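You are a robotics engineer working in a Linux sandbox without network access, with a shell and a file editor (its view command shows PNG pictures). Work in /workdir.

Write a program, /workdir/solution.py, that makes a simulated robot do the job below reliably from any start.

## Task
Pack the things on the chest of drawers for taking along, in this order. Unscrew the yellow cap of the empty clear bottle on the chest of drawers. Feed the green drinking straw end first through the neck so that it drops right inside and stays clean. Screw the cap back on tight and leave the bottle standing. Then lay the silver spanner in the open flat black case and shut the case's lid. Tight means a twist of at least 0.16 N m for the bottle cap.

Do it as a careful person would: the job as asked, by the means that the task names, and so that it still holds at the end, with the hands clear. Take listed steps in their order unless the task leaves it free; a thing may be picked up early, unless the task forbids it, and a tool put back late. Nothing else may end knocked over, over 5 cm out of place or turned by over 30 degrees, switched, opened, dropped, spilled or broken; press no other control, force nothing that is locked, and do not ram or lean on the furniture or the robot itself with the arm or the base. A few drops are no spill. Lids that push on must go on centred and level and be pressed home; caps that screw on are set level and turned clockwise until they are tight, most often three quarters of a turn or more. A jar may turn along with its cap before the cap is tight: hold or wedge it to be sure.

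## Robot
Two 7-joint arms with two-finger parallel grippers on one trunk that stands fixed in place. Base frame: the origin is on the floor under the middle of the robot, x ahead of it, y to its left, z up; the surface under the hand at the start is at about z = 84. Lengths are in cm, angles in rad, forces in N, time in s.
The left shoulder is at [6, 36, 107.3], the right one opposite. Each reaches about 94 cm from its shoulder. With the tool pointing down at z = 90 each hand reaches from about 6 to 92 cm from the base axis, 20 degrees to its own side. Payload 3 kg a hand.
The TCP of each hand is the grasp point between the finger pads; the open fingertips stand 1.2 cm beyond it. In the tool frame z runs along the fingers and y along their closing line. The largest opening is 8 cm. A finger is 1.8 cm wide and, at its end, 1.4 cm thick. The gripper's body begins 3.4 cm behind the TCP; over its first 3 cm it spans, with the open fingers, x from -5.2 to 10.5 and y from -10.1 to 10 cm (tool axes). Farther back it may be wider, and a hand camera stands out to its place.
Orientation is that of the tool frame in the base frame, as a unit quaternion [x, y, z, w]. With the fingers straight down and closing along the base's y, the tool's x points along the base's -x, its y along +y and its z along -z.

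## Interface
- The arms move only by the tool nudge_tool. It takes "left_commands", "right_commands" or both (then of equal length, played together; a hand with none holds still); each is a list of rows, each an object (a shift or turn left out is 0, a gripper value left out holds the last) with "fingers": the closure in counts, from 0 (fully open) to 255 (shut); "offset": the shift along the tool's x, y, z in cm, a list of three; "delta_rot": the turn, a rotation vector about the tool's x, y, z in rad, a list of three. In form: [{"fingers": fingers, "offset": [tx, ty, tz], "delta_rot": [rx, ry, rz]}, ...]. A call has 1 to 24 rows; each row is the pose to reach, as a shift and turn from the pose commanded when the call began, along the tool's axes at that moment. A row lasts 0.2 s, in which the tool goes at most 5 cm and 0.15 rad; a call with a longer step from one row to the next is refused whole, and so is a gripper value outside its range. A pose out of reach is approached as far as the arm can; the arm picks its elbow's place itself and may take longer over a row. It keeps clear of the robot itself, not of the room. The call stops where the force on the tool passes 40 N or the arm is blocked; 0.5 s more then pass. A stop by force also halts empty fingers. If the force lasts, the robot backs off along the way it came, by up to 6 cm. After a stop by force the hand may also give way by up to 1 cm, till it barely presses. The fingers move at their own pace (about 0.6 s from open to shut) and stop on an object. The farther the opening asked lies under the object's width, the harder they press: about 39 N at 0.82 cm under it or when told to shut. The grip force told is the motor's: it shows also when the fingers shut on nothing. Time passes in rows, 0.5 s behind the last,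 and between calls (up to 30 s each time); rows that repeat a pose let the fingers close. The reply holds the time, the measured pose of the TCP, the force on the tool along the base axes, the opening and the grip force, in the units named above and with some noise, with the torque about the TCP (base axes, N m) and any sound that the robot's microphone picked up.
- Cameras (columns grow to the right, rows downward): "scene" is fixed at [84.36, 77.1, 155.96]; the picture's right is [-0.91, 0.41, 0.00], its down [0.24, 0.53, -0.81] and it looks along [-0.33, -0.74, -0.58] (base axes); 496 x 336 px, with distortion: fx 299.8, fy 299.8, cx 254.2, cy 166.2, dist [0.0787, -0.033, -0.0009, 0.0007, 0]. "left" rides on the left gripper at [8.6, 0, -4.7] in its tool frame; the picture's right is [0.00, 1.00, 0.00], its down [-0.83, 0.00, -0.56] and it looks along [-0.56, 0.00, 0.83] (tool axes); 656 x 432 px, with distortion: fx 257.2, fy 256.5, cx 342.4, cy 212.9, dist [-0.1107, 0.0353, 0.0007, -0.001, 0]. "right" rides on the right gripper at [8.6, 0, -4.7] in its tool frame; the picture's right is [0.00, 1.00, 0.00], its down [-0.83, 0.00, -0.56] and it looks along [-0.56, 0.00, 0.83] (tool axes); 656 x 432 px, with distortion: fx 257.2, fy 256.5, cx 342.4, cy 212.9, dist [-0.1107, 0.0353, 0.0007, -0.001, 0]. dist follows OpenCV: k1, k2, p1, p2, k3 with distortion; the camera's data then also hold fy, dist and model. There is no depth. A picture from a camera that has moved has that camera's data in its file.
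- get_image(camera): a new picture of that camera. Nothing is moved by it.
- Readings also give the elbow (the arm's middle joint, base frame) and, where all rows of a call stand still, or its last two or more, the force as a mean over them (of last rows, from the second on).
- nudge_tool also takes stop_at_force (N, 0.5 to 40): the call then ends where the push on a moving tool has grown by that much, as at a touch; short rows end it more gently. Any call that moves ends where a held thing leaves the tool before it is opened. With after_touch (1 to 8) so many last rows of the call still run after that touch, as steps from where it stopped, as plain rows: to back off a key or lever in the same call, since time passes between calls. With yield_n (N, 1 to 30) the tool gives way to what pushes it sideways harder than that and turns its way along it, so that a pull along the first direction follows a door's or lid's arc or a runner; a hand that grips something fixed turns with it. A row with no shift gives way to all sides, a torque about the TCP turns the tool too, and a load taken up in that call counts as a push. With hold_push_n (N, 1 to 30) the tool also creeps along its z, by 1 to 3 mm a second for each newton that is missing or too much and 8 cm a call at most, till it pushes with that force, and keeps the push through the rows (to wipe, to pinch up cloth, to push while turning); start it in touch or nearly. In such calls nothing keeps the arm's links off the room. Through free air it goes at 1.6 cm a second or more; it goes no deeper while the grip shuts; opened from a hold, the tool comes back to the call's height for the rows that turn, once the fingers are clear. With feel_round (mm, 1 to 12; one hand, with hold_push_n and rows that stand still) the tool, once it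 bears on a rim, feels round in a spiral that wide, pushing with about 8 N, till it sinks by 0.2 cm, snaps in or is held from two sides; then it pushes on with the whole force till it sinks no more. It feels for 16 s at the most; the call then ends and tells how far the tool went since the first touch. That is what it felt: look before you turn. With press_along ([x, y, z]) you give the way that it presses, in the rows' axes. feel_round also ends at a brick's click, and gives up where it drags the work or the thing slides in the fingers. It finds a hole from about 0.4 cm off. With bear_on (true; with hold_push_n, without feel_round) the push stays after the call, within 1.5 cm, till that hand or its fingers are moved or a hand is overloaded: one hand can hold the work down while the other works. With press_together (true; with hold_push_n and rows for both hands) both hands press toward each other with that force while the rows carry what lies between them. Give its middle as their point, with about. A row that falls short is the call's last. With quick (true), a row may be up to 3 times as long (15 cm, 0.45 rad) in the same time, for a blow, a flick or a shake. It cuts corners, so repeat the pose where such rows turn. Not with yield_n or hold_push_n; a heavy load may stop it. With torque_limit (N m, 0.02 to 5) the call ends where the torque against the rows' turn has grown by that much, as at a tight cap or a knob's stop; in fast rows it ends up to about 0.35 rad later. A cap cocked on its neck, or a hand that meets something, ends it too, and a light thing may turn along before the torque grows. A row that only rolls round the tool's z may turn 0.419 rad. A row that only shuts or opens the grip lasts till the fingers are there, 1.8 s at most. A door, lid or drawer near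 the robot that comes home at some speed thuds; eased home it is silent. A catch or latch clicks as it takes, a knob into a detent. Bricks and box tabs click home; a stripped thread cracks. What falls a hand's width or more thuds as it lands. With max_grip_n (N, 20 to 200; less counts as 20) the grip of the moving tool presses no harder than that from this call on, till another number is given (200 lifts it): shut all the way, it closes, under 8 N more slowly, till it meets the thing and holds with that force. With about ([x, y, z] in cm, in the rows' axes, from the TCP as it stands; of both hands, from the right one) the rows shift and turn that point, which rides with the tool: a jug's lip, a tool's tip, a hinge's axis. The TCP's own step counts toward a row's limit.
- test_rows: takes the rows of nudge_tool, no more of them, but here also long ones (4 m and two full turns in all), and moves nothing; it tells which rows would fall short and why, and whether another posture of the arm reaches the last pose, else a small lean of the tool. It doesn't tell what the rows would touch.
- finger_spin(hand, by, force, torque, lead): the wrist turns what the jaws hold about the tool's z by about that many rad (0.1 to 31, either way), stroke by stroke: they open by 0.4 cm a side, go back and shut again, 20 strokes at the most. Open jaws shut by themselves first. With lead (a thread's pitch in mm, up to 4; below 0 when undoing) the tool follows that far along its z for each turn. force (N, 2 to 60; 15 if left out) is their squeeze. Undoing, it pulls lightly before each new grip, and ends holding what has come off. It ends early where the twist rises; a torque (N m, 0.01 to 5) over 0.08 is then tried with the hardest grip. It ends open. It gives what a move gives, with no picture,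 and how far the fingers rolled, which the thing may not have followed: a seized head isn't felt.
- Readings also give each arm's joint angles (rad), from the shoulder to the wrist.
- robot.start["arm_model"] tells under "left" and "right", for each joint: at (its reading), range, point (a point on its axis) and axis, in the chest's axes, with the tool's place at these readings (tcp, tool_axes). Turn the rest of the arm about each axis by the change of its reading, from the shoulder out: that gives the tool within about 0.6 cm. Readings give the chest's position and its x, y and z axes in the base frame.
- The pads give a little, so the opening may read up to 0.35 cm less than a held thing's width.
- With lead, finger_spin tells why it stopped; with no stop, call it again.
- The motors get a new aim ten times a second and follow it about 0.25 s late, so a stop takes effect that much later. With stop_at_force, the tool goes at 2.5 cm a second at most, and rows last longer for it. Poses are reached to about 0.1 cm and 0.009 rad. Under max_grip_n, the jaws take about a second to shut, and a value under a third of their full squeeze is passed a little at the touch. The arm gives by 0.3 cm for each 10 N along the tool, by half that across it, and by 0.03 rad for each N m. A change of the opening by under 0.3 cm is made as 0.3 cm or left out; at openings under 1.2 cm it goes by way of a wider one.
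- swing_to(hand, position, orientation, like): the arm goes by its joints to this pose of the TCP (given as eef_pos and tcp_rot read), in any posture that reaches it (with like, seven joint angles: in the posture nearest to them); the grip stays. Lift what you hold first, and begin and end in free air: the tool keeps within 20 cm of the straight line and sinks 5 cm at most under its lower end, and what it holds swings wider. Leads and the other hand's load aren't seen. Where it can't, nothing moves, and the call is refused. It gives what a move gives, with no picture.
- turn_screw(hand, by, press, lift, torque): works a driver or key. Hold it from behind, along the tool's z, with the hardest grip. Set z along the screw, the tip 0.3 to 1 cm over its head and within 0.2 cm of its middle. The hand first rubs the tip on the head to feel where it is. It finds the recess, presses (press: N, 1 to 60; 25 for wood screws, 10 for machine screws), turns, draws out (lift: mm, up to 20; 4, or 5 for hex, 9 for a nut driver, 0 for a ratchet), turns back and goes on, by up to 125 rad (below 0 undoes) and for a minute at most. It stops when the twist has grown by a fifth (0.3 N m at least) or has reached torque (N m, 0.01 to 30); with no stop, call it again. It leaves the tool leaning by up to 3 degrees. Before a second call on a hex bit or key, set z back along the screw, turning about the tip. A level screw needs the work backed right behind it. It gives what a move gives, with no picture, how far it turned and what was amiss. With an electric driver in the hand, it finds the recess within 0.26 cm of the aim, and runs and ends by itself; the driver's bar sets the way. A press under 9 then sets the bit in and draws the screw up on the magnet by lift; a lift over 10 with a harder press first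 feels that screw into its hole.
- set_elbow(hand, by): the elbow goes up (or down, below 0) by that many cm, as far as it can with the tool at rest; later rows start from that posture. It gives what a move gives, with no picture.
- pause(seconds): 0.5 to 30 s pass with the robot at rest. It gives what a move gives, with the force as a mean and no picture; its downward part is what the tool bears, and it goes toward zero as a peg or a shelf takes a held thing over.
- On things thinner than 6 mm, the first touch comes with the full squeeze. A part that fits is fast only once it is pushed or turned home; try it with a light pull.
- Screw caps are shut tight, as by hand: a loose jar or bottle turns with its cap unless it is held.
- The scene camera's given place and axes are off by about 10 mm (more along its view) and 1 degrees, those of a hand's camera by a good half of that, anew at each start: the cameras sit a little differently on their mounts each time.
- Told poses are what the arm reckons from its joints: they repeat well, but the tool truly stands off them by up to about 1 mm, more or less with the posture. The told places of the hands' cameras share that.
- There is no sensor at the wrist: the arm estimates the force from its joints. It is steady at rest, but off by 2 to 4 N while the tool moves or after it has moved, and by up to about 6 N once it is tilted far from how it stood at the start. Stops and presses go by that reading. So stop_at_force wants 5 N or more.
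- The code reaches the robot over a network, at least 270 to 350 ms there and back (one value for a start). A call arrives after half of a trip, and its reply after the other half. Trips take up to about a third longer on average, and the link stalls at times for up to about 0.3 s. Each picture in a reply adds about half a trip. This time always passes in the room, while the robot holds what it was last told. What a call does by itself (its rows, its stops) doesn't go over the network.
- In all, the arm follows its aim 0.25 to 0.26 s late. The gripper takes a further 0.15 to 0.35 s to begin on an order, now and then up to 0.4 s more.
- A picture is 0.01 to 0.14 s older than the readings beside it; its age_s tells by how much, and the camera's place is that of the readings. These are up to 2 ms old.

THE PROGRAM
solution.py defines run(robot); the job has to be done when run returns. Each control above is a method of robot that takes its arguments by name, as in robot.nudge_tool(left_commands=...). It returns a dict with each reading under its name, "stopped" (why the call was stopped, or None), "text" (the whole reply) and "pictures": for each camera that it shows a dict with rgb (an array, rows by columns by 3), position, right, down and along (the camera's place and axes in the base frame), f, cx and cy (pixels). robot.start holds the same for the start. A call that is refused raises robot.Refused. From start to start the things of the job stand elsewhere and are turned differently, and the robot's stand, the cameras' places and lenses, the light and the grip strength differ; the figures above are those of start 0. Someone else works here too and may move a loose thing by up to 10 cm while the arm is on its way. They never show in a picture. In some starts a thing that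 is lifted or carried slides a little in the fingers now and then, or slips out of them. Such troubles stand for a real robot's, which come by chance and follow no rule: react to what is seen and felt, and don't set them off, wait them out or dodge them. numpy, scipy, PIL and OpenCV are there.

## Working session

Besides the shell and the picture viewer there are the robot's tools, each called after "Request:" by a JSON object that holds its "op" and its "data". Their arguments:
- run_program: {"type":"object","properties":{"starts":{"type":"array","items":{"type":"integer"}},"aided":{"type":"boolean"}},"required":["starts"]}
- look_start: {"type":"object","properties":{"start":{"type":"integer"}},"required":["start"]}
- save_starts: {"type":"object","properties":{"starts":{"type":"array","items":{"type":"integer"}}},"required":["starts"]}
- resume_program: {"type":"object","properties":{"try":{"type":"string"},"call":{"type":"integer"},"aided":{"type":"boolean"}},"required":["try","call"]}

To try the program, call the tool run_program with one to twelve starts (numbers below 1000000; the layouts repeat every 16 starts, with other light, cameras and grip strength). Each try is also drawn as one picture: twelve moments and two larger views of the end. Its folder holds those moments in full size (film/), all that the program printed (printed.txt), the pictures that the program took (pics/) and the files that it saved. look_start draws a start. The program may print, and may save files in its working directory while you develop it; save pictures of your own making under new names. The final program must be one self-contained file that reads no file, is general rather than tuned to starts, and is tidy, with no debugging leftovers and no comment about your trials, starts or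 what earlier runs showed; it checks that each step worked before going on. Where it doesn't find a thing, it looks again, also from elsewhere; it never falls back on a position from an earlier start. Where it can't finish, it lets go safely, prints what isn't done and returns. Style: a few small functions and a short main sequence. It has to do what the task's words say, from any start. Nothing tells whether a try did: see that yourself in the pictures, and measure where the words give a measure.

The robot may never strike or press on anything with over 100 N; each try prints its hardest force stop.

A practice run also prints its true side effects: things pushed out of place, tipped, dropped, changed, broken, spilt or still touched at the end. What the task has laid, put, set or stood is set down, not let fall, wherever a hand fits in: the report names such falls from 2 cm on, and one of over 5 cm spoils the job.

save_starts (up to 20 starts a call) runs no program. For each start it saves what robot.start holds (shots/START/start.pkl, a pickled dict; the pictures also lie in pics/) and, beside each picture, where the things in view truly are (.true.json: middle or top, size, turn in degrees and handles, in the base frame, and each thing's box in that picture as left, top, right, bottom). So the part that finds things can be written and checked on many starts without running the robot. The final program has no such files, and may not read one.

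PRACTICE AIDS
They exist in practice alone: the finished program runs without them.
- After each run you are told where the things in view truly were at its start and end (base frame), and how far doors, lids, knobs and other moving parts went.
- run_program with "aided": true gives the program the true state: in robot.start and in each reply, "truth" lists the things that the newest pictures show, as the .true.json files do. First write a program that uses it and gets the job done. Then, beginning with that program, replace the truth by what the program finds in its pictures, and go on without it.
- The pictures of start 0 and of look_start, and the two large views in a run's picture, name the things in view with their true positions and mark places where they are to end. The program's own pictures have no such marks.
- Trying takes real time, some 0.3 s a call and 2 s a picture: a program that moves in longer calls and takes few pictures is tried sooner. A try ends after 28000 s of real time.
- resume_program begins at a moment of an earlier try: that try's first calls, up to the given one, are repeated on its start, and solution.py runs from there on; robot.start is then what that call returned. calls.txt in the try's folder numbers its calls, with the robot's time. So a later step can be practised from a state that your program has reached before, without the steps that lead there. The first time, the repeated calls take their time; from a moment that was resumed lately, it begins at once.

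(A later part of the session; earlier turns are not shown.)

```bash
cd /workdir; cat src/f_job.py
```

```text
# ---------------------------------------------------------------- moving things about

def free_room(cell, spots, *skip):
    """How far spots on the top are from its edge and from the things on it."""
    column = spots[..., None, :] * [1, 1, 0] + np.outer(TOP + np.array([1, 11, 21]), UP)
    things = cell.things('chest', *skip) + lid_solids(cell.places['case'], 0.)
    return np.minimum(gap(column, 0, things), 20 - cell.overhang(spots, 20))


def put_down(cell, arm):
    """Lay what a hand holds on a free part of the top."""
    name, spots = arm.holds, cell.anywhere(4, HEADINGS[::3])
    along = np.insert(placed(grid(np.linspace(-.5, .5, 7) * RODS[name][0], [0]), spots), 2, 0, axis=-1)
    room = np.minimum(free_room(cell, along).min(1), 8)
    spots, costs = spots[room > 3], (.1 * norm(at(arm.pos, 0) - spots * [1, 1, 0]) - room)[room > 3]
    paths = np.array([raised(stand(spot) @ arm.grasp, 12, 1.5) for spot in spots])
    choice = arm.plan(paths, costs, cell.solids(arm), 3.3)
    check(choice, f'there is no room to put the {name} down')
    arm.travel(choice.postures[0])
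    arm.opening, arm.retreat = arm.width + 2, [paths[choice.index, 0]]
    arm.move(paths[choice.index, 1])
    arm.touch(1.7)
    cell.places[name] = spots[choice.index]
    arm.let_go()


def free_track(cell, spot):
    """The shifts that take the bottle round the tall things, and if it can be the flat ones, to a spot; or None."""
    start = at(cell.places['bottle'], 0)
    bends = np.vstack([(start + spot) / 2, cell.anywhere(3)])
    points = np.concatenate([np.linspace(start, bends, 12), np.linspace(bends, spot, 12)])
    room = free_room(cell, points, 'bottle', 'straw', 'spanner')
    costs = norm(bends - start) + norm(spot - bends) + 2 * np.maximum(6 - free_room(cell, points, 'bottle'), 0).sum(0)
    costs[room.min(0) < min(4.5, room[0, 0] - .3, room[-1, 0] - .3)] = np.inf
    return [0 * start, bends[costs.argmin()] - start, spot - start] if np.isfinite(costs.min()) else None


def carry_bottle(cell, spot):
    """Stand the bottle at a spot; False if no hand has a way there."""
    track = free_track(cell, spot)
    arm = track and free_arm(cell, carry_ways(track))
    if not arm:
        return False
    grasp, *path, _ = approach(cell, arm, carry_ways(track))
    start, back = cell.places['bottle'], (arm.retreat[-1] - grasp)[:3, 3]
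    arm.move(grasp)
    check(2.2 < arm.grip(255, 25) < 3.6, 'the hand has missed the bottle')
    arm.holds = 'bottle'
    cell.homes.setdefault('bottle', start)
    try:
        arm.move(*path, step=1.5)
    finally:
        cell.places['bottle'] = at(start + arm.pos - grasp[:3, 3], 0)
        arm.retreat = [shifted(arm.pose, back)]
        if arm.gripping:
            arm.touch(2.1)
    arm.let_go()
    cell.look_again(arm, 'bottle')
    return True


def move_bottle(cell, doable):
    """Stand the bottle at a free spot that makes some work doable."""
    spots = cell.anywhere(2)
    room = free_room(cell, spots, 'bottle')
    stretch = np.maximum(norm(spots - at(cell.right.shoulder, 0)) - 68, 0)
    costs = stretch - 1.5 * np.minimum(room, 10) + .15 * norm(spots - cell.places['bottle']) + RNG.uniform(0, 2, len(spots))
    for spot in [spots[i] for i in np.argsort(costs) if room[i] > 5.5][:40]:
        if cell.supposing('bottle', spot, doable) and carry_bottle(cell, spot):
            return


def bottle_workable(cell):
    """Whether both hands can do the rest of their work on the bottle."""
    needs = [(cell.right, cap_ways()), (cell.left, hold_ways())]
    if not cell.fed:
        needs += [(cell.left, feed_ways()), (cell.left, straw_ways())][:1 if cell.left.holds == 'straw' else 2]
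    return gap(at(cell.places['bottle'], CAP + 8)[None], 13.5, cell.things('bottle')) > 0 and all(
        (choice := choose(cell, arm, options, alone=True)) and choice.room > 1 for arm, options in needs)


def make_workable(cell):
    """Stand the bottle elsewhere if the hands cannot work on it where it is."""
    if cell.work_spot is not None and norm(cell.places['bottle'] - cell.work_spot) < 1.5:
        return
    if not any(bottle_workable(cell) for _ in range(2)):
        if cell.left.holds == 'straw':
            put_down(cell, cell.left)
        elif cell.left.holds:
            cell.left.let_go()
        move_bottle(cell, bottle_workable)
    cell.work_spot = cell.places['bottle']


def put_bottle_back(cell):
    home = cell.homes.get('bottle')
    if home is not None and norm(cell.places['bottle'] - home) > 3.5:
        spots = home + np.insert(np.vstack([(0, 0), ring(1.5, 8), ring(3, 8)]), 2, 0, axis=1)
        spots = spots[np.argsort(.2 * norm(spots - home) - np.minimum(free_room(cell, spots, 'bottle'), 4.5))]
        check(any(carry_bottle(cell, spot) for spot in spots[:5]), 'the bottle cannot be put back')


def moved_back(case, distance):
    return case + distance * yawed(case[2])[:, 1]


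def slide_case(cell, distance):
    """Draw the open case forward from inside (distance below 0), or push the case back from outside."""
    options = slide_ways(-2.5, distance - 5.2) if distance < 0 else slide_ways(-10.5, distance - 7.3)
    arm = free_arm(cell, options)
    *path, up = approach(cell, arm, options)
    arm.move(*path, step=1)
    cell.places['case'] = moved_back(cell.places['case'], distance)
    arm.retreat = [up, shifted(up, 7 * UP)]
    arm.withdraw()
    cell.look_again(arm, 'case')


def case_can_slide(cell, distance):
    case, leading = cell.places['case'], [(-CASE[1], 1)] if distance < 0 else [(7, 1), (10.5, 8), (13, 14)]
    swept = [(x * CASE[0], y + share * distance, TOP + z, 1) for y, z in leading
             for x, share in grid(np.linspace(-1, 1, 15), np.linspace(.2, 1, 7))]
    return not cell.overhang(moved_back(case, distance), 5) and gap(swept @ stand(case)[:3].T, .5, cell.things('case')) > 0


def case_shift(cell, doable):
    """How far the case has to slide back (forward, below 0) to make some work doable; None if that is of no help."""
    for distance in (0, -4, -6, -7.5, -9, 3):
        if (not distance or case_can_slide(cell, distance)) and cell.supposing('case', moved_back(cell.places['case'], distance), doable):
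            return distance
    return None


def make_room(cell, doable):
    """Slide the case and stand the bottle aside, as far as some work on the case needs it."""
    def possible(cell):
        return case_shift(cell, doable) is not None

    cell.homes.setdefault('case', cell.places['case'])
    if not possible(cell) and cell.supposing('bottle', np.array([-100., 0, 0]), possible):
        move_bottle(cell, possible)
    if distance := case_shift(cell, doable):
        slide_case(cell, distance)


def put_case_back(cell):
    case = cell.places['case']
    distance = (cell.homes['case'] - case) @ yawed(case[2])[:, 1]
    if distance > 3:
        slide_case(cell, distance - .7)


# ---------------------------------------------------------------- the cap

def hold_bottle(cell):
    """Hold the bottle from the side with the left hand; gives the hand's heading."""
    left = cell.left
    if left.holds == 'bottle':
        return bearing(left.pose[:3, 2])
    make_workable(cell)
    if not cell.right.holds or not choose(cell, left, hold_ways()):
        cell.right.park()
    left.move(*approach(cell, left, hold_ways()))
    check(4.8 < left.grip(255, 30) < 6.6, 'the left hand has missed the bottle')
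    left.holds, across = 'bottle', left.pose[:3, 1]
    cell.places['bottle'] = at(cell.places['bottle'] + across * (at(left.pos - cell.places['bottle'], 0) @ across), 0)
    return bearing(left.pose[:3, 2])


def spin(cell, by, force, **options):
    """Turn the cap until the wrist stops by itself; gives the reason and the angle."""
    rolled = 0
    for more in (0, 15, 30):
        reply = cell.call('finger_spin', hand='right', by=by, force=force + more, lead=3 * int(np.sign(by)), **options)
        rolled += abs(reply['fingers rolled'])
        if reply['stopped']:
            break
    return str(reply['stopped']), rolled


def take_cap(right):
    right.take('cap', np.array([[0, 0, .6, 1.7]]), loose_cap_ways().paths[0, -1])
    right.lift(4.5)


def twist_off(cell):
    cell.lost.add('cap')
    stopped, _ = spin(cell, -12, 30)
    check('come off' in stopped and 2.6 < cell.right.width < 3.4, f'the cap has not come off ({stopped})')
    cell.capped = False
    cell.lost.remove('cap')
    take_cap(cell.right)


def look_at_bottle(cell, arm):
    return [arm.look(at(cell.places['bottle'], CAP - 8), side, .6) for side in (-.8, 0, .8)]


def find_cap(cell, arm):
    """A cap that has left the hand is either on the neck or on the top."""
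    views, top = look_at_bottle(cell, arm), at(cell.places['bottle'], CAP + .3)[None]
    cell.capped = np.median([view.sample(view.cue('yellow'), top) for view in views]) > .5
    cell.places.pop('cap', None)
    if cell.capped:
        cell.lost.remove('cap')
    else:
        cell.search(arm, 'cap', views)


def pick_cap(cell):
    cell.left.park()
    cell.right.move(*approach(cell, cell.right, loose_cap_ways()))
    check(2.6 < cell.right.grip(255, 25) < 3.4, 'the hand has missed the cap')
    del cell.places['cap']
    take_cap(cell.right)


def unscrew_cap(cell):
    if cell.capped:
        above, = approach(cell, cell.right, cap_ways(hold_bottle(cell)))
        cell.right.move(shifted(above, (CAP_GRIP - above[2, 3]) * UP))
        twist_off(cell)


def screw_cap_on(cell):
    right = cell.right
    if cell.tight:
        return
    if cell.capped:
        unscrew_cap(cell)
    elif not right.holds:
        pick_cap(cell)
    right.move(*approach(cell, right, cap_ways(hold_bottle(cell))))
    check(right.touch(2.5), 'the cap has not met the neck')
    if right.pos[2] > CAP_GRIP + .9:
        cell.call('nudge_tool', right_commands=[{}] * 2, hold_push_n=6, feel_round=5)
    stopped, rolled = spin(cell, 12, 25, torque=.3)
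    right.holds, right.load, cell.capped = None, NOTHING, True
    cell.tight = 'torque' in stopped and rolled > 3 and right.pos[2] < CAP_GRIP + .4
    if not cell.tight:
        twist_off(cell)
        raise Trouble(f'the cap has not run home ({stopped})')
    right.let_go()
    cell.left.let_go()
    cell.look_again(right, 'bottle', [right.picture(), cell.left.picture()])


# ---------------------------------------------------------------- the straw

def take_rod(cell, arm, name, length, radius):
    """Note that the hand holds a long thing, with balls along it from its near end to its far end, and lift it."""
    grasp = np.linalg.inv(cell.frame_of(name)) @ arm.pose
    ends = sorted([np.linalg.solve(grasp, [x, 0, TOP + .35, 1])[:3] for x in (length / 2, -length / 2)], key=norm)
    above, entry = arm.retreat
    arm.take(name, np.insert(np.linspace(*ends, 12), 3, radius, axis=1), grasp)
    arm.move(above, (above + entry) / 2, step=1.5)


def pick_straw(cell):
    """The straw bears no more than a slight pinch, and the jaws stop that exactly only if they have just been shut."""
    left = cell.left
    left.grip(255)
    left.move(*approach(cell, left, straw_ways()), step=.6)
    left.grip(closure_for(.6))
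    take_rod(cell, left, 'straw', STRAW_LENGTH, .5)
    check(left.has_load(), 'the fingers have missed the straw')


def sight_straw(arm, own, side):
    """Correct how the straw sits in a hand, by that hand's own view and one from the side; gives its tip and direction."""
    tool, (near, far) = arm.pose, arm.load[[0, -1], :3]
    shaft, end = np.arange(-16, 0, .7), np.arange(-6, 5, .1)

    def line(trials):
        tips = far + trials * [0, 1, 1]
        return tips, unit(tips - near - trials[:, :1] * UP)

    def ridge(view, trials, distances):
        tips, directions = (part[:, None] @ tool[:3, :3].T for part in line(trials))
        points = tool[:3, 3] + tips + distances[:, None] * directions
        across = unit(np.cross(directions, points - view.eye))
        a, b, *flanks = (view.sample(view.cue('greenness'), points + aside * across) for aside in (.2, -.2, .7, -.7))
        return np.tanh(8 * np.maximum((a + b) / 2 - np.maximum(*flanks), 0))

    def score(trials):
        return .3 * ridge(own, trials, shaft[:15]).mean(1) + ridge(side, trials, shaft).mean(1) - trials ** 2 @ [.03, .03, .001]

    best = climb(score, grid((-.4, 0, .4), (-.4, 0, .4), np.arange(-9, 9, .2)), .15, rounds=8)[0][None]
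    check(min(ridge(view, best, shaft).mean() for view in (own, side)) > .15, 'the straw is not to be seen in the hand')
    (tip,), (direction,) = line(best)
    tip = tip + end[np.cumsum(ridge(side, best, end) - .25).argmax()] * direction
    arm.load[:, :3] = np.linspace(tip - STRAW_LENGTH * direction, tip, len(arm.load))
    return tip, direction


def watch_neck(cell):
    """Set the right camera beside the neck, across the left hand's way; gives the headings that it can guide."""
    left, neck = cell.left, at(cell.places['bottle'], NECK + 3)
    plans = [choose(cell, left, options, alone=True) for options in (feed_ways(), straw_ways())]
    check(plans[0], 'the left hand cannot bring the straw over the bottle')
    avoid = [part for plan in plans if plan for q in plan.postures for part in left.solids(q)]
    sides = HEADINGS[plans[0].index] - bearing(cell.right.shoulder - neck) + np.array([1, -1]) * np.pi / 2
    view = cell.right.look(neck, sides, .5, 0, 30, [*avoid, solid(neck + 10 * UP, (0, 0, 18), 8)])
    return HEADINGS[np.abs(np.cos(HEADINGS - bearing(neck - view.eye))) < .6]


def straw_is_in(cell, views):
    """Whether a green line runs from the bottle's floor to its neck, and none shows over the neck."""
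    axis, bore = at(cell.places['bottle'], 0), grid(*[np.linspace(-1, 1, 9)] * 2, [NECK - 1])
    feet = np.insert(ring(2.4, 48), 2, TOP + .5, axis=1)[:, None]
    lines = axis + np.linspace(feet, bore, 14)[2:12]
    return (max(np.ptp(view.sample(view.cue('greenish'), lines).mean(0)) for view in views) > .7
            and min(view.sample(view.cue('green'), axis + bore + 3.5 * UP).max() for view in views) < .5)


def find_straw(cell, arm, views=()):
    """A straw that has left the hand is either in the bottle or on the top."""
    if not (views and straw_is_in(cell, views)):
        views = look_at_bottle(cell, arm)
        cell.search(arm, 'bottle', views)
    cell.fed = straw_is_in(cell, views)
    if cell.fed:
        del cell.places['straw']
        cell.lost.remove('straw')
    else:
        cell.search(arm, 'straw', views)


def feed_straw(cell):
    left, right = cell.arms
    if cell.fed:
        return
    make_workable(cell)
    headings = watch_neck(cell)
    if left.holds == 'bottle':
        left.let_go()
        cell.look_again(left, 'bottle', [left.picture(), right.picture()])
    if not left.holds:
        pick_straw(cell)
    tip, direction = left.load[-1, :3], unit(left.load[-1, :3] - left.load[0, :3])
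    choice = choose(cell, left, feed_ways(tip, direction, headings))
    check(choice, 'the left hand cannot bring the straw over the bottle')
    left.travel(choice.postures[0])
    for height in (NECK + 1.2, NECK - 2.5):
        views = [left.picture(), right.picture()]
        tip, direction = sight_straw(left, *views)
        cell.look_again(right, 'bottle', views[1:])
        left.move(stand(cell.places['bottle']) @ feed_pose(tip, direction, headings[choice.index], height), step=1)
        left.retreat = [shifted(left.pose, (NECK + 4.5 - height) * UP)]
    left.lift(STRAW_DROP + 2 * abs(direction[2]) - left.pos[2], step=1)
    left.opening, left.retreat = 3.3, [shifted(left.pose, 3 * UP), shifted(left.pose, 5 * UP - 8 * left.pose[:3, 2])]
    cell.lost.add('straw')
    left.let_go()
    find_straw(cell, left, [left.picture(), right.picture()])
    check(cell.fed, 'the straw is not in the bottle')


# ---------------------------------------------------------------- the spanner and the case

def spanner_plan(cell):
    """The ways, with the least lean of the hand, on which the spanner can be taken into the case; or None."""
    plans = (spanner_ways(cell, lean) for lean in (0, -.3, .3, -.6, .6, -.9, .9))
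    return next((options for options in plans if any(choose(cell, arm, options, alone=True) for arm in cell.arms)), None)


def pick_spanner(cell):
    cell.left.park()
    cell.look_again(cell.right, 'case', [cell.right.look(at(cell.places['case'], RIM))])
    make_room(cell, spanner_plan)
    options = spanner_plan(cell)
    check_way(cell, options, 'spanner')
    arm = free_arm(cell, options)
    arm.move(approach(cell, arm, options)[1], step=.6)
    check(.2 < arm.grip(255) < 1.6, 'the hand has missed the spanner')
    take_rod(cell, arm, 'spanner', SPANNER_LENGTH - 1.5, 1.1)
    return arm


def spanner_is_in(cell):
    return .1 < cell.spanner_lift() < 1


def lay_spanner(cell):
    arm = next((arm for arm in cell.arms if arm.holds == 'spanner'), None)
    if arm or not spanner_is_in(cell):
        arm = arm or pick_spanner(cell)
        middle, axis = arm.load[:, :3].mean(0), unit(arm.load[-1, :3] - arm.load[0, :3])
        inside, *arm.retreat = approach(cell, arm, lay_ways(-np.arctan(axis[2] / axis[0]), middle[0]))
        arm.move(inside)
        check(arm.touch(2.6) and arm.gripping, 'the spanner has not met the floor of the case')
        cell.places['spanner'] = at(arm.pos + arm.pose[:3, :3] @ middle, bearing(arm.pose[:3, :3] @ axis))
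        arm.lift(.45)
        arm.let_go()
        cell.look_again(arm, 'spanner')
        check(spanner_is_in(cell), 'the spanner is not in the case')
    del cell.places['spanner']


def look_at_lid(cell, arm):
    """Find out how far the lid is open, and where the case is now."""
    views = [arm.look(at(cell.places['case'], RIM), side, .8) for side in (-.8, 0, .8)]
    step = KINDS['case'].step
    places = cell.places['case'] + step * RNG.normal(size=(300, 3)) * 2
    fits = {lid: refine(partial(case_score, views, lid), places, step) for lid in (LID_DOWN, .7, 1.4, LID_OPEN)}
    cell.lid = max(fits, key=lambda lid: fits[lid][1])
    cell.places['case'] = fits[cell.lid][0]
    cell.lost.discard('lid')


def lid_reachable(cell):
    options = lid_ways(cell.lid)
    return any((choice := choose(cell, arm, options, alone=True)) and choice.room > .6 for arm in cell.arms)


def lower_lid(cell):
    if cell.lid == LID_DOWN:
        return
    make_room(cell, lid_reachable)
    options = lid_ways(cell.lid)
    arm = free_arm(cell, options)
    path = approach(cell, arm, options)
    arm.move(*path[:3], step=1)
    cell.sounds = ''
    cell.lost.add('lid')
    try:
        arm.move(*path[3:], step=1)
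    finally:
        arm.retreat = [shifted(arm.pose, 7 * unit(UP - arm.pose[:3, 2]))]
    cell.lid = LID_DOWN
    arm.withdraw()
    look_at_lid(cell, arm)
    check(cell.lid == LID_DOWN, 'the lid is still open')


def latch_lid(cell):
    arm = free_arm(cell, press_ways())
    approach(cell, arm, press_ways())
    arm.lift(-2.5)
    for force in (8, 16, 25, 33):
        check(arm.touch(2.5, force), 'the lid is not under the fingers')
        if 'click' in cell.sounds:
            break
        arm.lift(.7)
    check('click' in cell.sounds, 'the lid has not clicked shut')
    arm.withdraw()


# ---------------------------------------------------------------- the job

def clear_hands(cell):
    """Draw the hands back after a trouble, and note what has slipped out of them."""
    for arm in (cell.right, cell.left):
        held = arm.holds and arm.has_load()
        if arm.holds and not held:
            cell.lost.add(arm.holds)
            cell.places[arm.holds] = at(arm.pos, bearing(arm.pose[:3, 0]))
        if arm.holds in RODS and held:
            arm.withdraw()
        elif arm.holds or arm.retreat:
            arm.let_go()
            cell.seeker = arm


def recover(cell):
    """Find what has got lost, with the two hands' cameras taking turns."""
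    clear_hands(cell)
    cell.work_spot = None
    if not cell.lost:
        return
    arm = cell.other(cell.seeker) if cell.seeker.holds in ('straw', 'spanner') else cell.seeker
    cell.seeker = cell.other(arm)
    if not cell.seeker.holds:
        cell.seeker.park()
    finders = {'straw': find_straw, 'cap': find_cap, 'lid': look_at_lid}
    for name in sorted(cell.lost):
        if name in finders:
            finders[name](cell, arm)
        else:
            cell.search(arm, name)


def give_up(cell):
    for arm in cell.arms:
        if arm.holds:
            put_down(cell, arm)


def attempt(cell, step, between=recover):
    """Do a step, beginning it anew after each trouble; tells whether it was done."""
    for again in range(8):
        try:
            if again:
                between(cell)
            step(cell)
            return True
        except Exception as trouble:
            print(f'{step.__name__}: {trouble}')
    return False


def run(robot):
    cell = Cell(robot)
    steps = [survey, unscrew_cap, feed_straw, screw_cap_on, put_bottle_back,
             lay_spanner, lower_lid, latch_lid, put_case_back, put_bottle_back]
    while steps and attempt(cell, steps[0]):
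        del steps[0]
    if steps:
        attempt(cell, clear_hands, clear_hands)
        attempt(cell, give_up, clear_hands)
    print('Not done: ' + ', '.join(step.__name__ for step in steps) if steps else 'Done.')
```

```bash
cd /workdir; cat src/a_geo.py src/b_arm.py
```

```text
"""Put a straw into a bottle and a spanner into a case, with two arms.

The left hand holds the bottle while the right one works the cap. Lengths are in cm, in the base frame.
The place of a thing on the chest of drawers is (x, y, heading).
"""
import itertools
from collections import namedtuple
from functools import cached_property, partial

import cv2
import numpy as np
from scipy.ndimage import map_coordinates
from scipy.optimize import least_squares
from scipy.spatial.transform import Rotation as Rot

UP = np.array([0., 0., 1.])
RNG = np.random.default_rng(0)

TOP = 84.0
CHEST = np.array([22.2, 39.5])
CASE = np.array([9.5, 6.25])
RIM, LID_LENGTH, LID_DEPTH, LID_OPEN, LID_DOWN = TOP + 3.4, 12.5, 1.5, np.radians(115), .04
NECK, CAP, LOOSE_CAP = TOP + 22.4, TOP + 21.95, TOP + .75
STRAW_LENGTH, SPANNER_LENGTH = 21.4, 13.9
FINGERTIP = 1.2


class Trouble(Exception):
    """A step did not go as it should."""


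def check(condition, words):
    if not condition:
        raise Trouble(words)


# ---------------------------------------------------------------- geometry

def norm(v):
    return np.linalg.norm(v, axis=-1)


def unit(v):
    return np.asarray(v, float) / norm(v)[..., None]


def flat(heading):
    return np.stack([np.cos(heading), np.sin(heading), 0. * heading], -1)


def bearing(v):
    return np.arctan2(v[..., 1], v[..., 0])


def at(place, z):
    return np.array([place[0], place[1], z])


def frame(z, x):
    """Axes with this z, and with their x as near to the given one as can be."""
    y = unit(np.cross(z, x))
    z = unit(z) + 0 * y
    return np.stack([np.cross(y, z), y, z], -1)


def yawed(heading):
    return frame(UP, flat(heading))


def turned(axis, angle):
    return Rot.from_rotvec(np.multiply(axis, angle)).as_matrix()


def pose(pos, rot):
    matrix = np.eye(4)
    matrix[:3, 3], matrix[:3, :3] = pos, rot
    return matrix


def shifted(poses, by):
    return poses + pose(by, np.eye(3)) - np.eye(4)


def stand(place):
    """Takes poses from a thing's own frame to the base frame."""
    return pose(at(place, 0), yawed(place[2]))


def tilted(axis, angle):
    """Turns poses about a level axis through the middle of a flat thing, in that thing's frame."""
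    rot, middle = turned(axis, angle), (TOP + .3) * UP
    return pose(middle - rot @ middle, rot)


def leaning(heading, lean):
    """Tool axes: the fingers lean from straight down toward a heading, with the camera behind and below them."""
    return frame(np.sin(lean) * flat(heading) - np.cos(lean) * UP, -np.cos(lean) * flat(heading) - np.sin(lean) * UP)


def grid(*values):
    return np.array(list(itertools.product(*values)), float)


def placed(points, places):
    """Where the (x, y) points of a model lie when it stands at each of these places."""
    x, y, heading = np.moveaxis(places, -1, 0)[..., None]
    c, s = np.cos(heading), np.sin(heading)
    return np.stack([x + c * points[:, 0] - s * points[:, 1], y + s * points[:, 0] + c * points[:, 1]], -1)


def climb(score, starts, step, keep=6, rounds=14, tries=40):
    """Improve the best starts by ever smaller random steps; gives the best result and its score."""
    values = np.concatenate([score(part) for part in np.array_split(starts, 1 + len(starts) // 4000)])
    best = starts[np.argsort(-values)[:keep]]
    for shrink in .75 ** np.arange(rounds):
        noise = RNG.normal(size=(len(best), tries, starts.shape[1]))
        noise[:, 0] = 0
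        trial = best[:, None] + shrink * np.multiply(step, noise)
        values = score(trial.reshape(-1, starts.shape[1])).reshape(len(best), tries)
        best = trial[np.arange(len(best)), values.argmax(1)]
    return best[values.max(1).argmax()], values.max()


# ---------------------------------------------------------------- shapes of the things

def solid(centre, half=(0, 0, 0), radius=0., axes=np.eye(3)):
    """A box, grown all round by a radius."""
    return np.array(centre, float), np.array(half, float), radius, axes


def gap(centres, radii, solids):
    """The least distance between a set of balls and the solids."""
    points, least = centres.reshape(-1, 3).T.copy(), np.full(centres.size // 3, 99.)
    for centre, half, radius, axes in solids:
        over = np.abs(axes.T @ (points - centre[:, None])) - half[:, None]
        least = np.minimum(least, np.sqrt((np.maximum(over, 0) ** 2).sum(0)) + np.minimum(over.max(0), 0) - radius)
    return (least.reshape(centres.shape[:-1]) - radii).min(-1)


def in_sight(eye, points, boxes, margin=0.):
    """Whether the lines from an eye through the points pass beside the boxes."""
    beside = True
    for centre, half, _, axes in boxes:
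        start, way = (eye - centre) @ axes, (points - eye) @ axes + 1e-9
        spread = (half + margin) / np.abs(way)
        beside = beside & ((-start / way - spread).max(-1) > (-start / way + spread).min(-1))
    return beside


def chest_solids(place):
    """The chest, the wall behind it and the hooks high on that wall."""
    axes = yawed(place[2])
    wall = at(place, 0) + (CHEST[0] + 2) * axes[:, 0]
    return [solid(at(place, TOP / 2), (*CHEST, TOP / 2), 0, axes),
            solid(wall + axes @ [50, 0, 100], (50, 200, 200), 0, axes),
            solid(wall + axes @ [0, -100, 140], (9, 45, 3), 5, axes)]


def fan_solids(place):
    """The fan's foot and head, and the socket on the wall near it."""
    axes = yawed(place[2])
    return [solid(at(place, TOP), (7, 7, 1), 4, axes), solid(at(place, TOP + 26.5), radius=18),
            solid(at(place, TOP + 20) + 21 * axes[:, 0], (4.5, 23, 5), 0, axes)]


def bottle_solids(place):
    return [solid(at(place, TOP + 8.5), (0, 0, 8), 3.2), solid(at(place, NECK - 3), (0, 0, 2), 1.7)]


def headroom(place):
    """The room that a hand needs over the bottle to turn the cap."""
    return [solid(at(place, CAP + 16), radius=12)]


def lid_frame(place, angle):
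    """The middle of the hinge, and axes along the hinge, out to the lid's edge and into the lid."""
    along, back, _ = yawed(place[2]).T
    out = np.sin(angle) * UP - np.cos(angle) * back
    return at(place, RIM) + 6.4 * back, np.stack([along, out, np.cross(along, out)], -1)


def lid_solids(place, angle):
    hinge, axes = lid_frame(place, angle)
    return [solid(hinge + axes @ [0, LID_LENGTH / 2, -LID_DEPTH / 2], (CASE[0], LID_LENGTH / 2, LID_DEPTH / 2), 0, axes)]


def tray_solids(place, margin=0.):
    axes = yawed(place[2])
    walls = [((side * (CASE[0] - .2), 0, 0), (.2, CASE[1], 3.4)) for side in (1, -1)]
    walls += [((0, side * (CASE[1] - .2), 0), (CASE[0], .2, 3.4)) for side in (1, -1)]
    return [solid(at(place, TOP) + axes @ centre, half, margin, axes) for centre, half in walls]


def rod_solids(place, length, radius):
    return [solid(at(place, TOP), (length / 2, 0, 0), radius, yawed(place[2]))]


def resting(places, case):
    """How high the spanner's middle lies at these places, and its slope: it may lie in the case or on its rim."""
    along, slopes = np.linspace(-.48, .48, 29) * SPANNER_LENGTH, np.linspace(-.5, .5, 41)
    local = (placed(grid(along, [0]), places) - case[:2]) @ yawed(case[2])[:2, :2]
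    inside = (CASE - np.abs(local)).min(-1)
    ground = np.select([inside > .5, inside > 0], [.4, RIM - TOP])
    lifts = (ground[..., None, :] - np.outer(slopes, along)).max(-1)
    return lifts.min(-1), slopes[lifts.argmin(-1)]


TRUNK = [solid((0, 0, 110), (0, 0, 50), 6), solid((4, 0, 70), (14, 50, 4))]
HAND = np.array([(0, y, z, 2.15) for y in np.linspace(-8.2, 8.2, 7) for z in (-5.5, -8.6)]
                + [(-4.2, 0, -6.2, 2.1), (9.3, 0, -6.3, 2.5), (5.5, 0, -8.3, 1.4), (0, 7, -12.5, 2.5),
                   (0, -7, -12.5, 2.5), (0, 0, -13.5, 4.8), (0, 0, -19, 5), (0, 0, -25, 5)])
LINK_RADII = np.array([9, 10, 7, 6.5, 5, 5, 5.5, 5.5, 5.5])


def finger_balls(width):
    return np.array([(0, side * (width / 2 + r), z, r) for side in (1, -1) for z, r in ((.45, .72), (-1, 1), (-2.5, 1.25))])


def carried(balls, poses):
    """Centres and radii of balls that ride with a tool."""
    return poses[..., None, :3, 3] + balls[:, :3] @ poses[..., :3, :3].swapaxes(-1, -2), balls[:, 3]


# ---------------------------------------------------------------- kinematics

class Chain:
    """The joints of an arm; every method takes many postures at once."""

    def __init__(self, model, origin):
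        self.inward = -np.sign(model['point'][0][1])
        self.rest = np.array(model['at'])
        self.low, self.high = np.array(model['range']).T
        self.points = np.array([*model['point'], model['tcp']]) + origin
        self.axes = unit(np.array(model['axis']))
        self.tool = Rot.from_matrix(np.transpose(model['tool_axes'])).as_matrix()
        self.skew = np.cross(np.eye(3), self.axes[:, None])

    def forward(self, q):
        """The tool's pose, and the joints' points and axes."""
        change = (q - self.rest)[..., None, None]
        turns = np.eye(3) + np.sin(change) * self.skew + (1 - np.cos(change)) * (self.skew @ self.skew)
        rot, pos, points, axes = np.eye(3), self.points[0] + np.zeros(q.shape[:-1] + (3,)), [], []
        for i, link in enumerate(np.diff(self.points, axis=0)):
            rot = rot @ turns[..., i, :, :]
            points.append(pos)
            axes.append(rot @ self.axes[i])
            pos = pos + rot @ link
        tool = np.eye(4) + np.zeros(q.shape[:-1] + (1, 1))
        tool[..., :3, 3], tool[..., :3, :3] = pos, rot @ self.tool
        return tool, np.stack(points, -2), np.stack(axes, -2)

    def inverse(self, poses, q, steps, margin):
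        """Postures near q for these tool poses, and which of them get there."""
        for _ in range(steps):
            tool, points, axes = self.forward(q)
            turn = Rot.from_matrix(poses[..., :3, :3] @ tool[:, :3, :3].swapaxes(1, 2)).as_rotvec()
            error = np.hstack([(poses - tool)[:, :3, 3] / 30, turn])
            jacobian = np.concatenate([np.cross(axes, tool[:, None, :3, 3] - points) / 30, axes], -1)
            aim = error * np.minimum(1, .5 / (norm(error) + 1e-9))[:, None]
            move = jacobian @ np.linalg.solve(jacobian.swapaxes(1, 2) @ jacobian + 2e-3 * np.eye(6), aim[..., None])
            q = np.clip(q + move[..., 0], self.low + margin, self.high - margin)
        return q, norm(error) < 5e-3

    def link_balls(self, q):
        tool, points, axes = self.forward(q)
        shoulder, elbow, wrist, side = points[..., 0, :], points[..., 3, :], points[..., 5, :], self.inward * axes[..., 5, :]
        back = unit(elbow - wrist)
        forearm = [wrist + b * back + s * side for b, s in ((28, 0), (20, 0), (16, 8), (8, 8), (0, 8), (0, 0))]
        return np.stack([(shoulder + elbow) / 2, elbow, *forearm, (wrist + tool[..., :3, :] @ [0, 0, -20.7, 1]) / 2], -2), LINK_RADII


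# ---------------------------------------------------------------- arms

NOTHING = np.zeros((0, 4))
Choice = namedtuple('Choice', 'index postures room')


class Arm:
    def __init__(self, cell, side):
        self.cell, self.side = cell, side
        self.chain = Chain(cell.read['arm_model'][side], np.array(cell.read['chest position']))
        self.shoulder = self.chain.points[1]
        self.mount = np.zeros(6)
        self.holds, self.load, self.grasp = None, NOTHING, None
        self.opening, self.retreat = 8., []

    def reading(self, name):
        return np.array(self.cell.read[f'{self.side}_{name}'])

    pos = property(lambda self: self.reading('eef_pos'))
    pose = property(lambda self: pose(self.pos, Rot.from_quat(self.reading('tcp_rot')).as_matrix()))
    q = property(lambda self: self.reading('joint angles'))
    width = property(lambda self: float(self.reading('width')))
    gripping = property(lambda self: self.width > .15 and self.reading('grip_force') > 5)

    def balls(self, q):
        """Balls that cover the arm, its hand and its load in this posture."""
        hand = carried(np.vstack([HAND, finger_balls(self.width), self.load]), self.chain.forward(q)[0])
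        return [np.concatenate(parts) for parts in zip(hand, self.chain.link_balls(q))]

    def solids(self, q):
        return [solid(centre, radius=radius) for centre, radius in zip(*self.balls(q))]

    def reaches(self, poses):
        local = np.einsum('...i,...ij->...j', self.shoulder - poses[..., :3, 3], poses[..., :3, :3])
        return np.hypot(local[..., 2] + 21, norm(local[..., :2]) - 8.8) < 71.3

    def hand_room(self, poses, solids, fingers):
        """The room round the hand; the fingers and their load need less of it."""
        body = gap(*carried(HAND, poses), [*solids, solid(self.shoulder - 15 * UP, (0, 0, 15), 10)])
        tips = gap(*carried(fingers, poses), solids)
        return np.minimum(body, np.where(tips < 0, tips, tips + 2))

    def plan(self, paths, costs, solids, width, enough=3.):
        """Choose one of many tool paths, and postures for it; None if none can be followed."""
        index = np.flatnonzero(self.reaches(paths).all(1))
        room = np.zeros(len(paths))
        room[index] = np.minimum(self.hand_room(paths[index], solids, finger_balls(width)).min(1), enough)
        index = np.array([i for i in np.argsort(costs - room) if room[i] > .2][:90], int)
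        if not len(index):
            return None
        seeds = self.chain.rest + RNG.normal(size=(max(5, 60 // len(index)), len(index), 7)) * [.7, .5, .7, .5, 1.5, .8, 1.5]
        seeds[0] = self.q
        index = np.tile(index, len(seeds))
        q, reached = self.chain.inverse(paths[index, 0], seeds.reshape(-1, 7), 45, .15)
        postures = [q]
        for k in range(1, paths.shape[1]):
            q, good = self.chain.inverse(paths[index, k], q, 8, .05)
            postures.append(q)
            reached &= good
        postures = np.stack(postures, 1)
        room = np.minimum(room[index], gap(*self.chain.link_balls(postures), solids).min(1))
        slack = np.minimum(postures - self.chain.low, self.chain.high - postures).min((1, 2))
        effort = (1.5 if self.holds else .25) * np.abs(postures[:, 0] - self.q).sum(1)
        effort += .3 * np.abs(postures[:, 0] - self.chain.rest)[:, :5].sum(1)
        score = np.where(reached & (room > .2), room + 6 * np.minimum(slack, .4) - effort - costs[index], -np.inf)
        best = score.argmax()
        return Choice(index[best], postures[best], room[best]) if np.isfinite(score[best]) else None

    def route(self, goal, solids):
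        """Postures from here to the goal, and those among them at which the way bends."""
        start, fingers = self.q, np.vstack([finger_balls(self.width), self.load])

        def postures(ways):
            knots = np.clip(ways.reshape(-1, 2, 7), self.chain.low + .1, self.chain.high - .1).swapaxes(0, 1)
            knots = [start + 0 * knots[0], *knots, goal + 0 * knots[0]]
            return np.concatenate([knots[0][:, None]] + [np.linspace(a, b, 9, axis=1)[:, 1:] for a, b in zip(knots, knots[1:])], 1)

        def room(q):
            return np.minimum(self.hand_room(self.chain.forward(q)[0], solids, fingers), gap(*self.chain.link_balls(q), solids))

        def lack(q):
            free = room(q)
            need = np.minimum(free[:, :1] + 5 * norm(q - start), free[:, -1:] + 5 * norm(q - goal)).clip(max=3.5)
            hazard = self.cell.hazard(self.holds, self.chain.forward(q)[0][..., :3, 3])
            return np.maximum(need - free, 0).max(1) + .2 * (hazard.max(1) - hazard[:, [0, -1]].max(1))

        def score(ways):
            q = postures(ways)
            height = self.chain.forward(q)[0][..., 2, 3].max(1) if self.holds else 0
            return -lack(q) - .6 * norm(np.diff(q, axis=1)).sum(1) - .08 * height

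        straight = np.linspace(start, goal, 4)[1:3].reshape(1, 14)
        if lack(postures(straight))[0] < .5:
            return postures(straight)[0], [24]
        for effort in (4, 6, 8) if self.holds in ('straw', 'spanner') else (1, 4, 8):
            bends = RNG.normal(size=(80 * effort, 7)) * np.linspace(0, .6 + effort / 8, 80 * effort)[:, None]
            way = postures(climb(score, straight + np.tile(bends, 2), .2, keep=2 + effort // 2, rounds=4 + effort, tries=8 + 8 * effort)[0])
            free = room(way)[0]
            if free.min() > min(free[0], free[-1], 1.5) - .5:
                return way[0], [8, 16, 24]
        raise Trouble(f'there is no free way for the {self.side} arm')

    def travel(self, goal):
        """Go through free air to a posture, by the joints where the arm agrees, else in short straight lines."""
        if np.abs(goal - self.q).max() < .02:
            return
        postures, bends = self.route(goal, self.cell.solids(self))
        here, self.retreat = 0, []
        while here < bends[-1]:
            bend = min(k for k in bends if k > here)
            first = here
            for here in sorted({min(here + n, bend) for n in (24, 12, 6, 3)}, reverse=True):
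                if self.swing(postures[first:here + 1]):
                    break
            else:
                self.move(self.chain.forward(postures[here])[0])

    def swing(self, postures):
        """Go through postures in one swing; False if the arm would take another way, or none."""
        q, tools = postures[-1], self.chain.forward(postures)[0]
        tool, points = tools[-1], tools[:, :3, 3]
        bulge = points - np.linspace(points[0], points[-1], len(points))
        if norm(bulge).max() > 15 or points[:, 2].min() < points[[0, -1], 2].min() - 3.5:
            return False
        try:
            reply = self.cell.call('swing_to', hand=self.side, position=tool[:3, 3].tolist(),
                                   orientation=Rot.from_matrix(tool[:3, :3]).as_quat().tolist(), like=q.tolist())
        except self.cell.robot.Refused:
            return False
        check(not reply['stopped'], reply['stopped'])
        return True

    def move(self, *path, step=2.5, within=1., fingers=None, **options):
        """Go in straight lines through these poses; tells whether a touch that was asked for ended the move."""
        poses = []
        for a, b in zip([self.pose, *path], path):
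            shift, turn = (b - a)[:3, 3], Rot.from_matrix(b[:3, :3] @ a[:3, :3].T).as_rotvec()
            shares = np.linspace(0, 1, int(max(norm(shift) / step, norm(turn) / .12)) + 2)[1:]
            poses += [pose(a[:3, 3] + share * shift, turned(turn, share) @ a[:3, :3]) for share in shares]
        grip = {} if fingers is None else {'fingers': fingers}
        for first in range(0, len(poses), 24):
            rows = [{'offset': row[:3, 3].tolist(), 'delta_rot': Rot.from_matrix(row[:3, :3]).as_rotvec().tolist(), **grip}
                    for row in np.linalg.inv(self.pose) @ poses[first:first + 24]]
            reply = self.cell.call('nudge_tool', **{f'{self.side}_commands': rows}, **options)
            if reply['stopped']:
                check('stop_at_force' in options and 'force' in reply['stopped'], reply['stopped'])
                return True
        check(norm(self.pos - path[-1][:3, 3]) < within, f'the {self.side} hand has not got to its aim')
        check(self.holds in (None, 'straw') or self.gripping, f'the {self.holds} has slipped out of the hand')
        return False

    def lift(self, by, **options):
        return self.move(shifted(self.pose, by * UP), **options)

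    def touch(self, depth, force=5):
        """Go down slowly; tells whether something was met on the way."""
        return self.lift(-depth, step=.2, stop_at_force=force)

    def grip(self, closure, force=200):
        self.cell.call('nudge_tool', **{f'{self.side}_commands': [{'fingers': closure}]}, max_grip_n=force)
        return self.width

    def take(self, name, load, grasp):
        """Note a held thing: balls that cover it, and the tool's pose in its frame when it lies on the top."""
        self.holds, self.load, self.grasp, self.retreat = name, load, grasp, []

    def has_load(self):
        """Whether the thing is still in the hand; the pinch on a straw is too slight to be felt, so that is looked at."""
        if self.holds != 'straw':
            return self.gripping
        view, points = self.picture(), grid((-2, -1.5, 1.2, 1.6, 2), np.arange(-20, 21) * .05, [.85], [1]) @ self.pose[:3].T
        return .05 * view.sample(view.cue('greenish'), points.reshape(5, -1, 3)).sum(1).max() > .45

    def withdraw(self):
        """Go back out the way the hand came in."""
        path, self.retreat = self.retreat, []
        if path:
            self.move(*path, within=5)

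    def let_go(self):
        self.holds, self.load = None, NOTHING
        self.grip(closure_for(self.opening))
        self.withdraw()

    def picture(self):
        return self.cell.picture(self.side)

    def look(self, target, sides=0., rise=1.1, roll=0., distance=36., avoid=()):
        """Bring the camera near one of these sides of a point, height angle, roll and distance; take a picture."""
        wishes = grid(bearing(self.shoulder - target) + np.resize(sides, 300), [rise], [roll], [distance])
        misses = RNG.normal(size=(300, 4)) * np.linspace(0, 2.5, 300)[:, None]
        aside = .5 * (self.holds == 'spanner')
        paths = np.array([[camera_pose(target, *view, aside)] for view in wishes + misses * [.4, .17, .4, distance / 10]])
        costs = 2.5 * norm(misses) + .5 * self.cell.hazard(self.holds, paths[:, 0, :3, 3])
        choice = self.plan(paths, costs, [*self.cell.solids(self), *avoid], self.width, enough=4)
        check(choice, f'there is no place for the {self.side} camera')
        self.travel(choice.postures[0])
        return self.picture()

    def park(self):
        """Get out of the other arm's way."""
        places = grid((20, 30), (40, 50, 60), (128, 138), (-.8, 0, .8))
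        paths = np.array([[pose((x, y * np.sign(self.shoulder[1]), z), leaning(heading, 0.))] for x, y, z, heading in places])
        if norm(paths[:, 0, :3, 3] - self.pos).min() > 2:
            choice = self.plan(paths, .1 * (places[:, 0] - places[:, 1]), self.cell.solids(self), self.width, enough=10)
            check(choice, f'there is no place to park the {self.side} arm')
            self.travel(choice.postures[0])


def closure_for(width):
    return round(255 * (1 - width / 8))


def camera_pose(target, heading, rise, roll, distance, aside):
    """The tool pose in which the hand's camera looks at a point; aside moves that point out from behind a load."""
    camera = leaning(heading + np.pi, np.pi / 2 - rise)
    rot = turned(camera[:, 2], roll) @ camera @ frame(np.array([-.56, aside, .83]), np.array([1., 0, 0])).T
    return pose(target - distance * camera[:, 2] - rot @ [8.6, 0, -4.7], rot)
```

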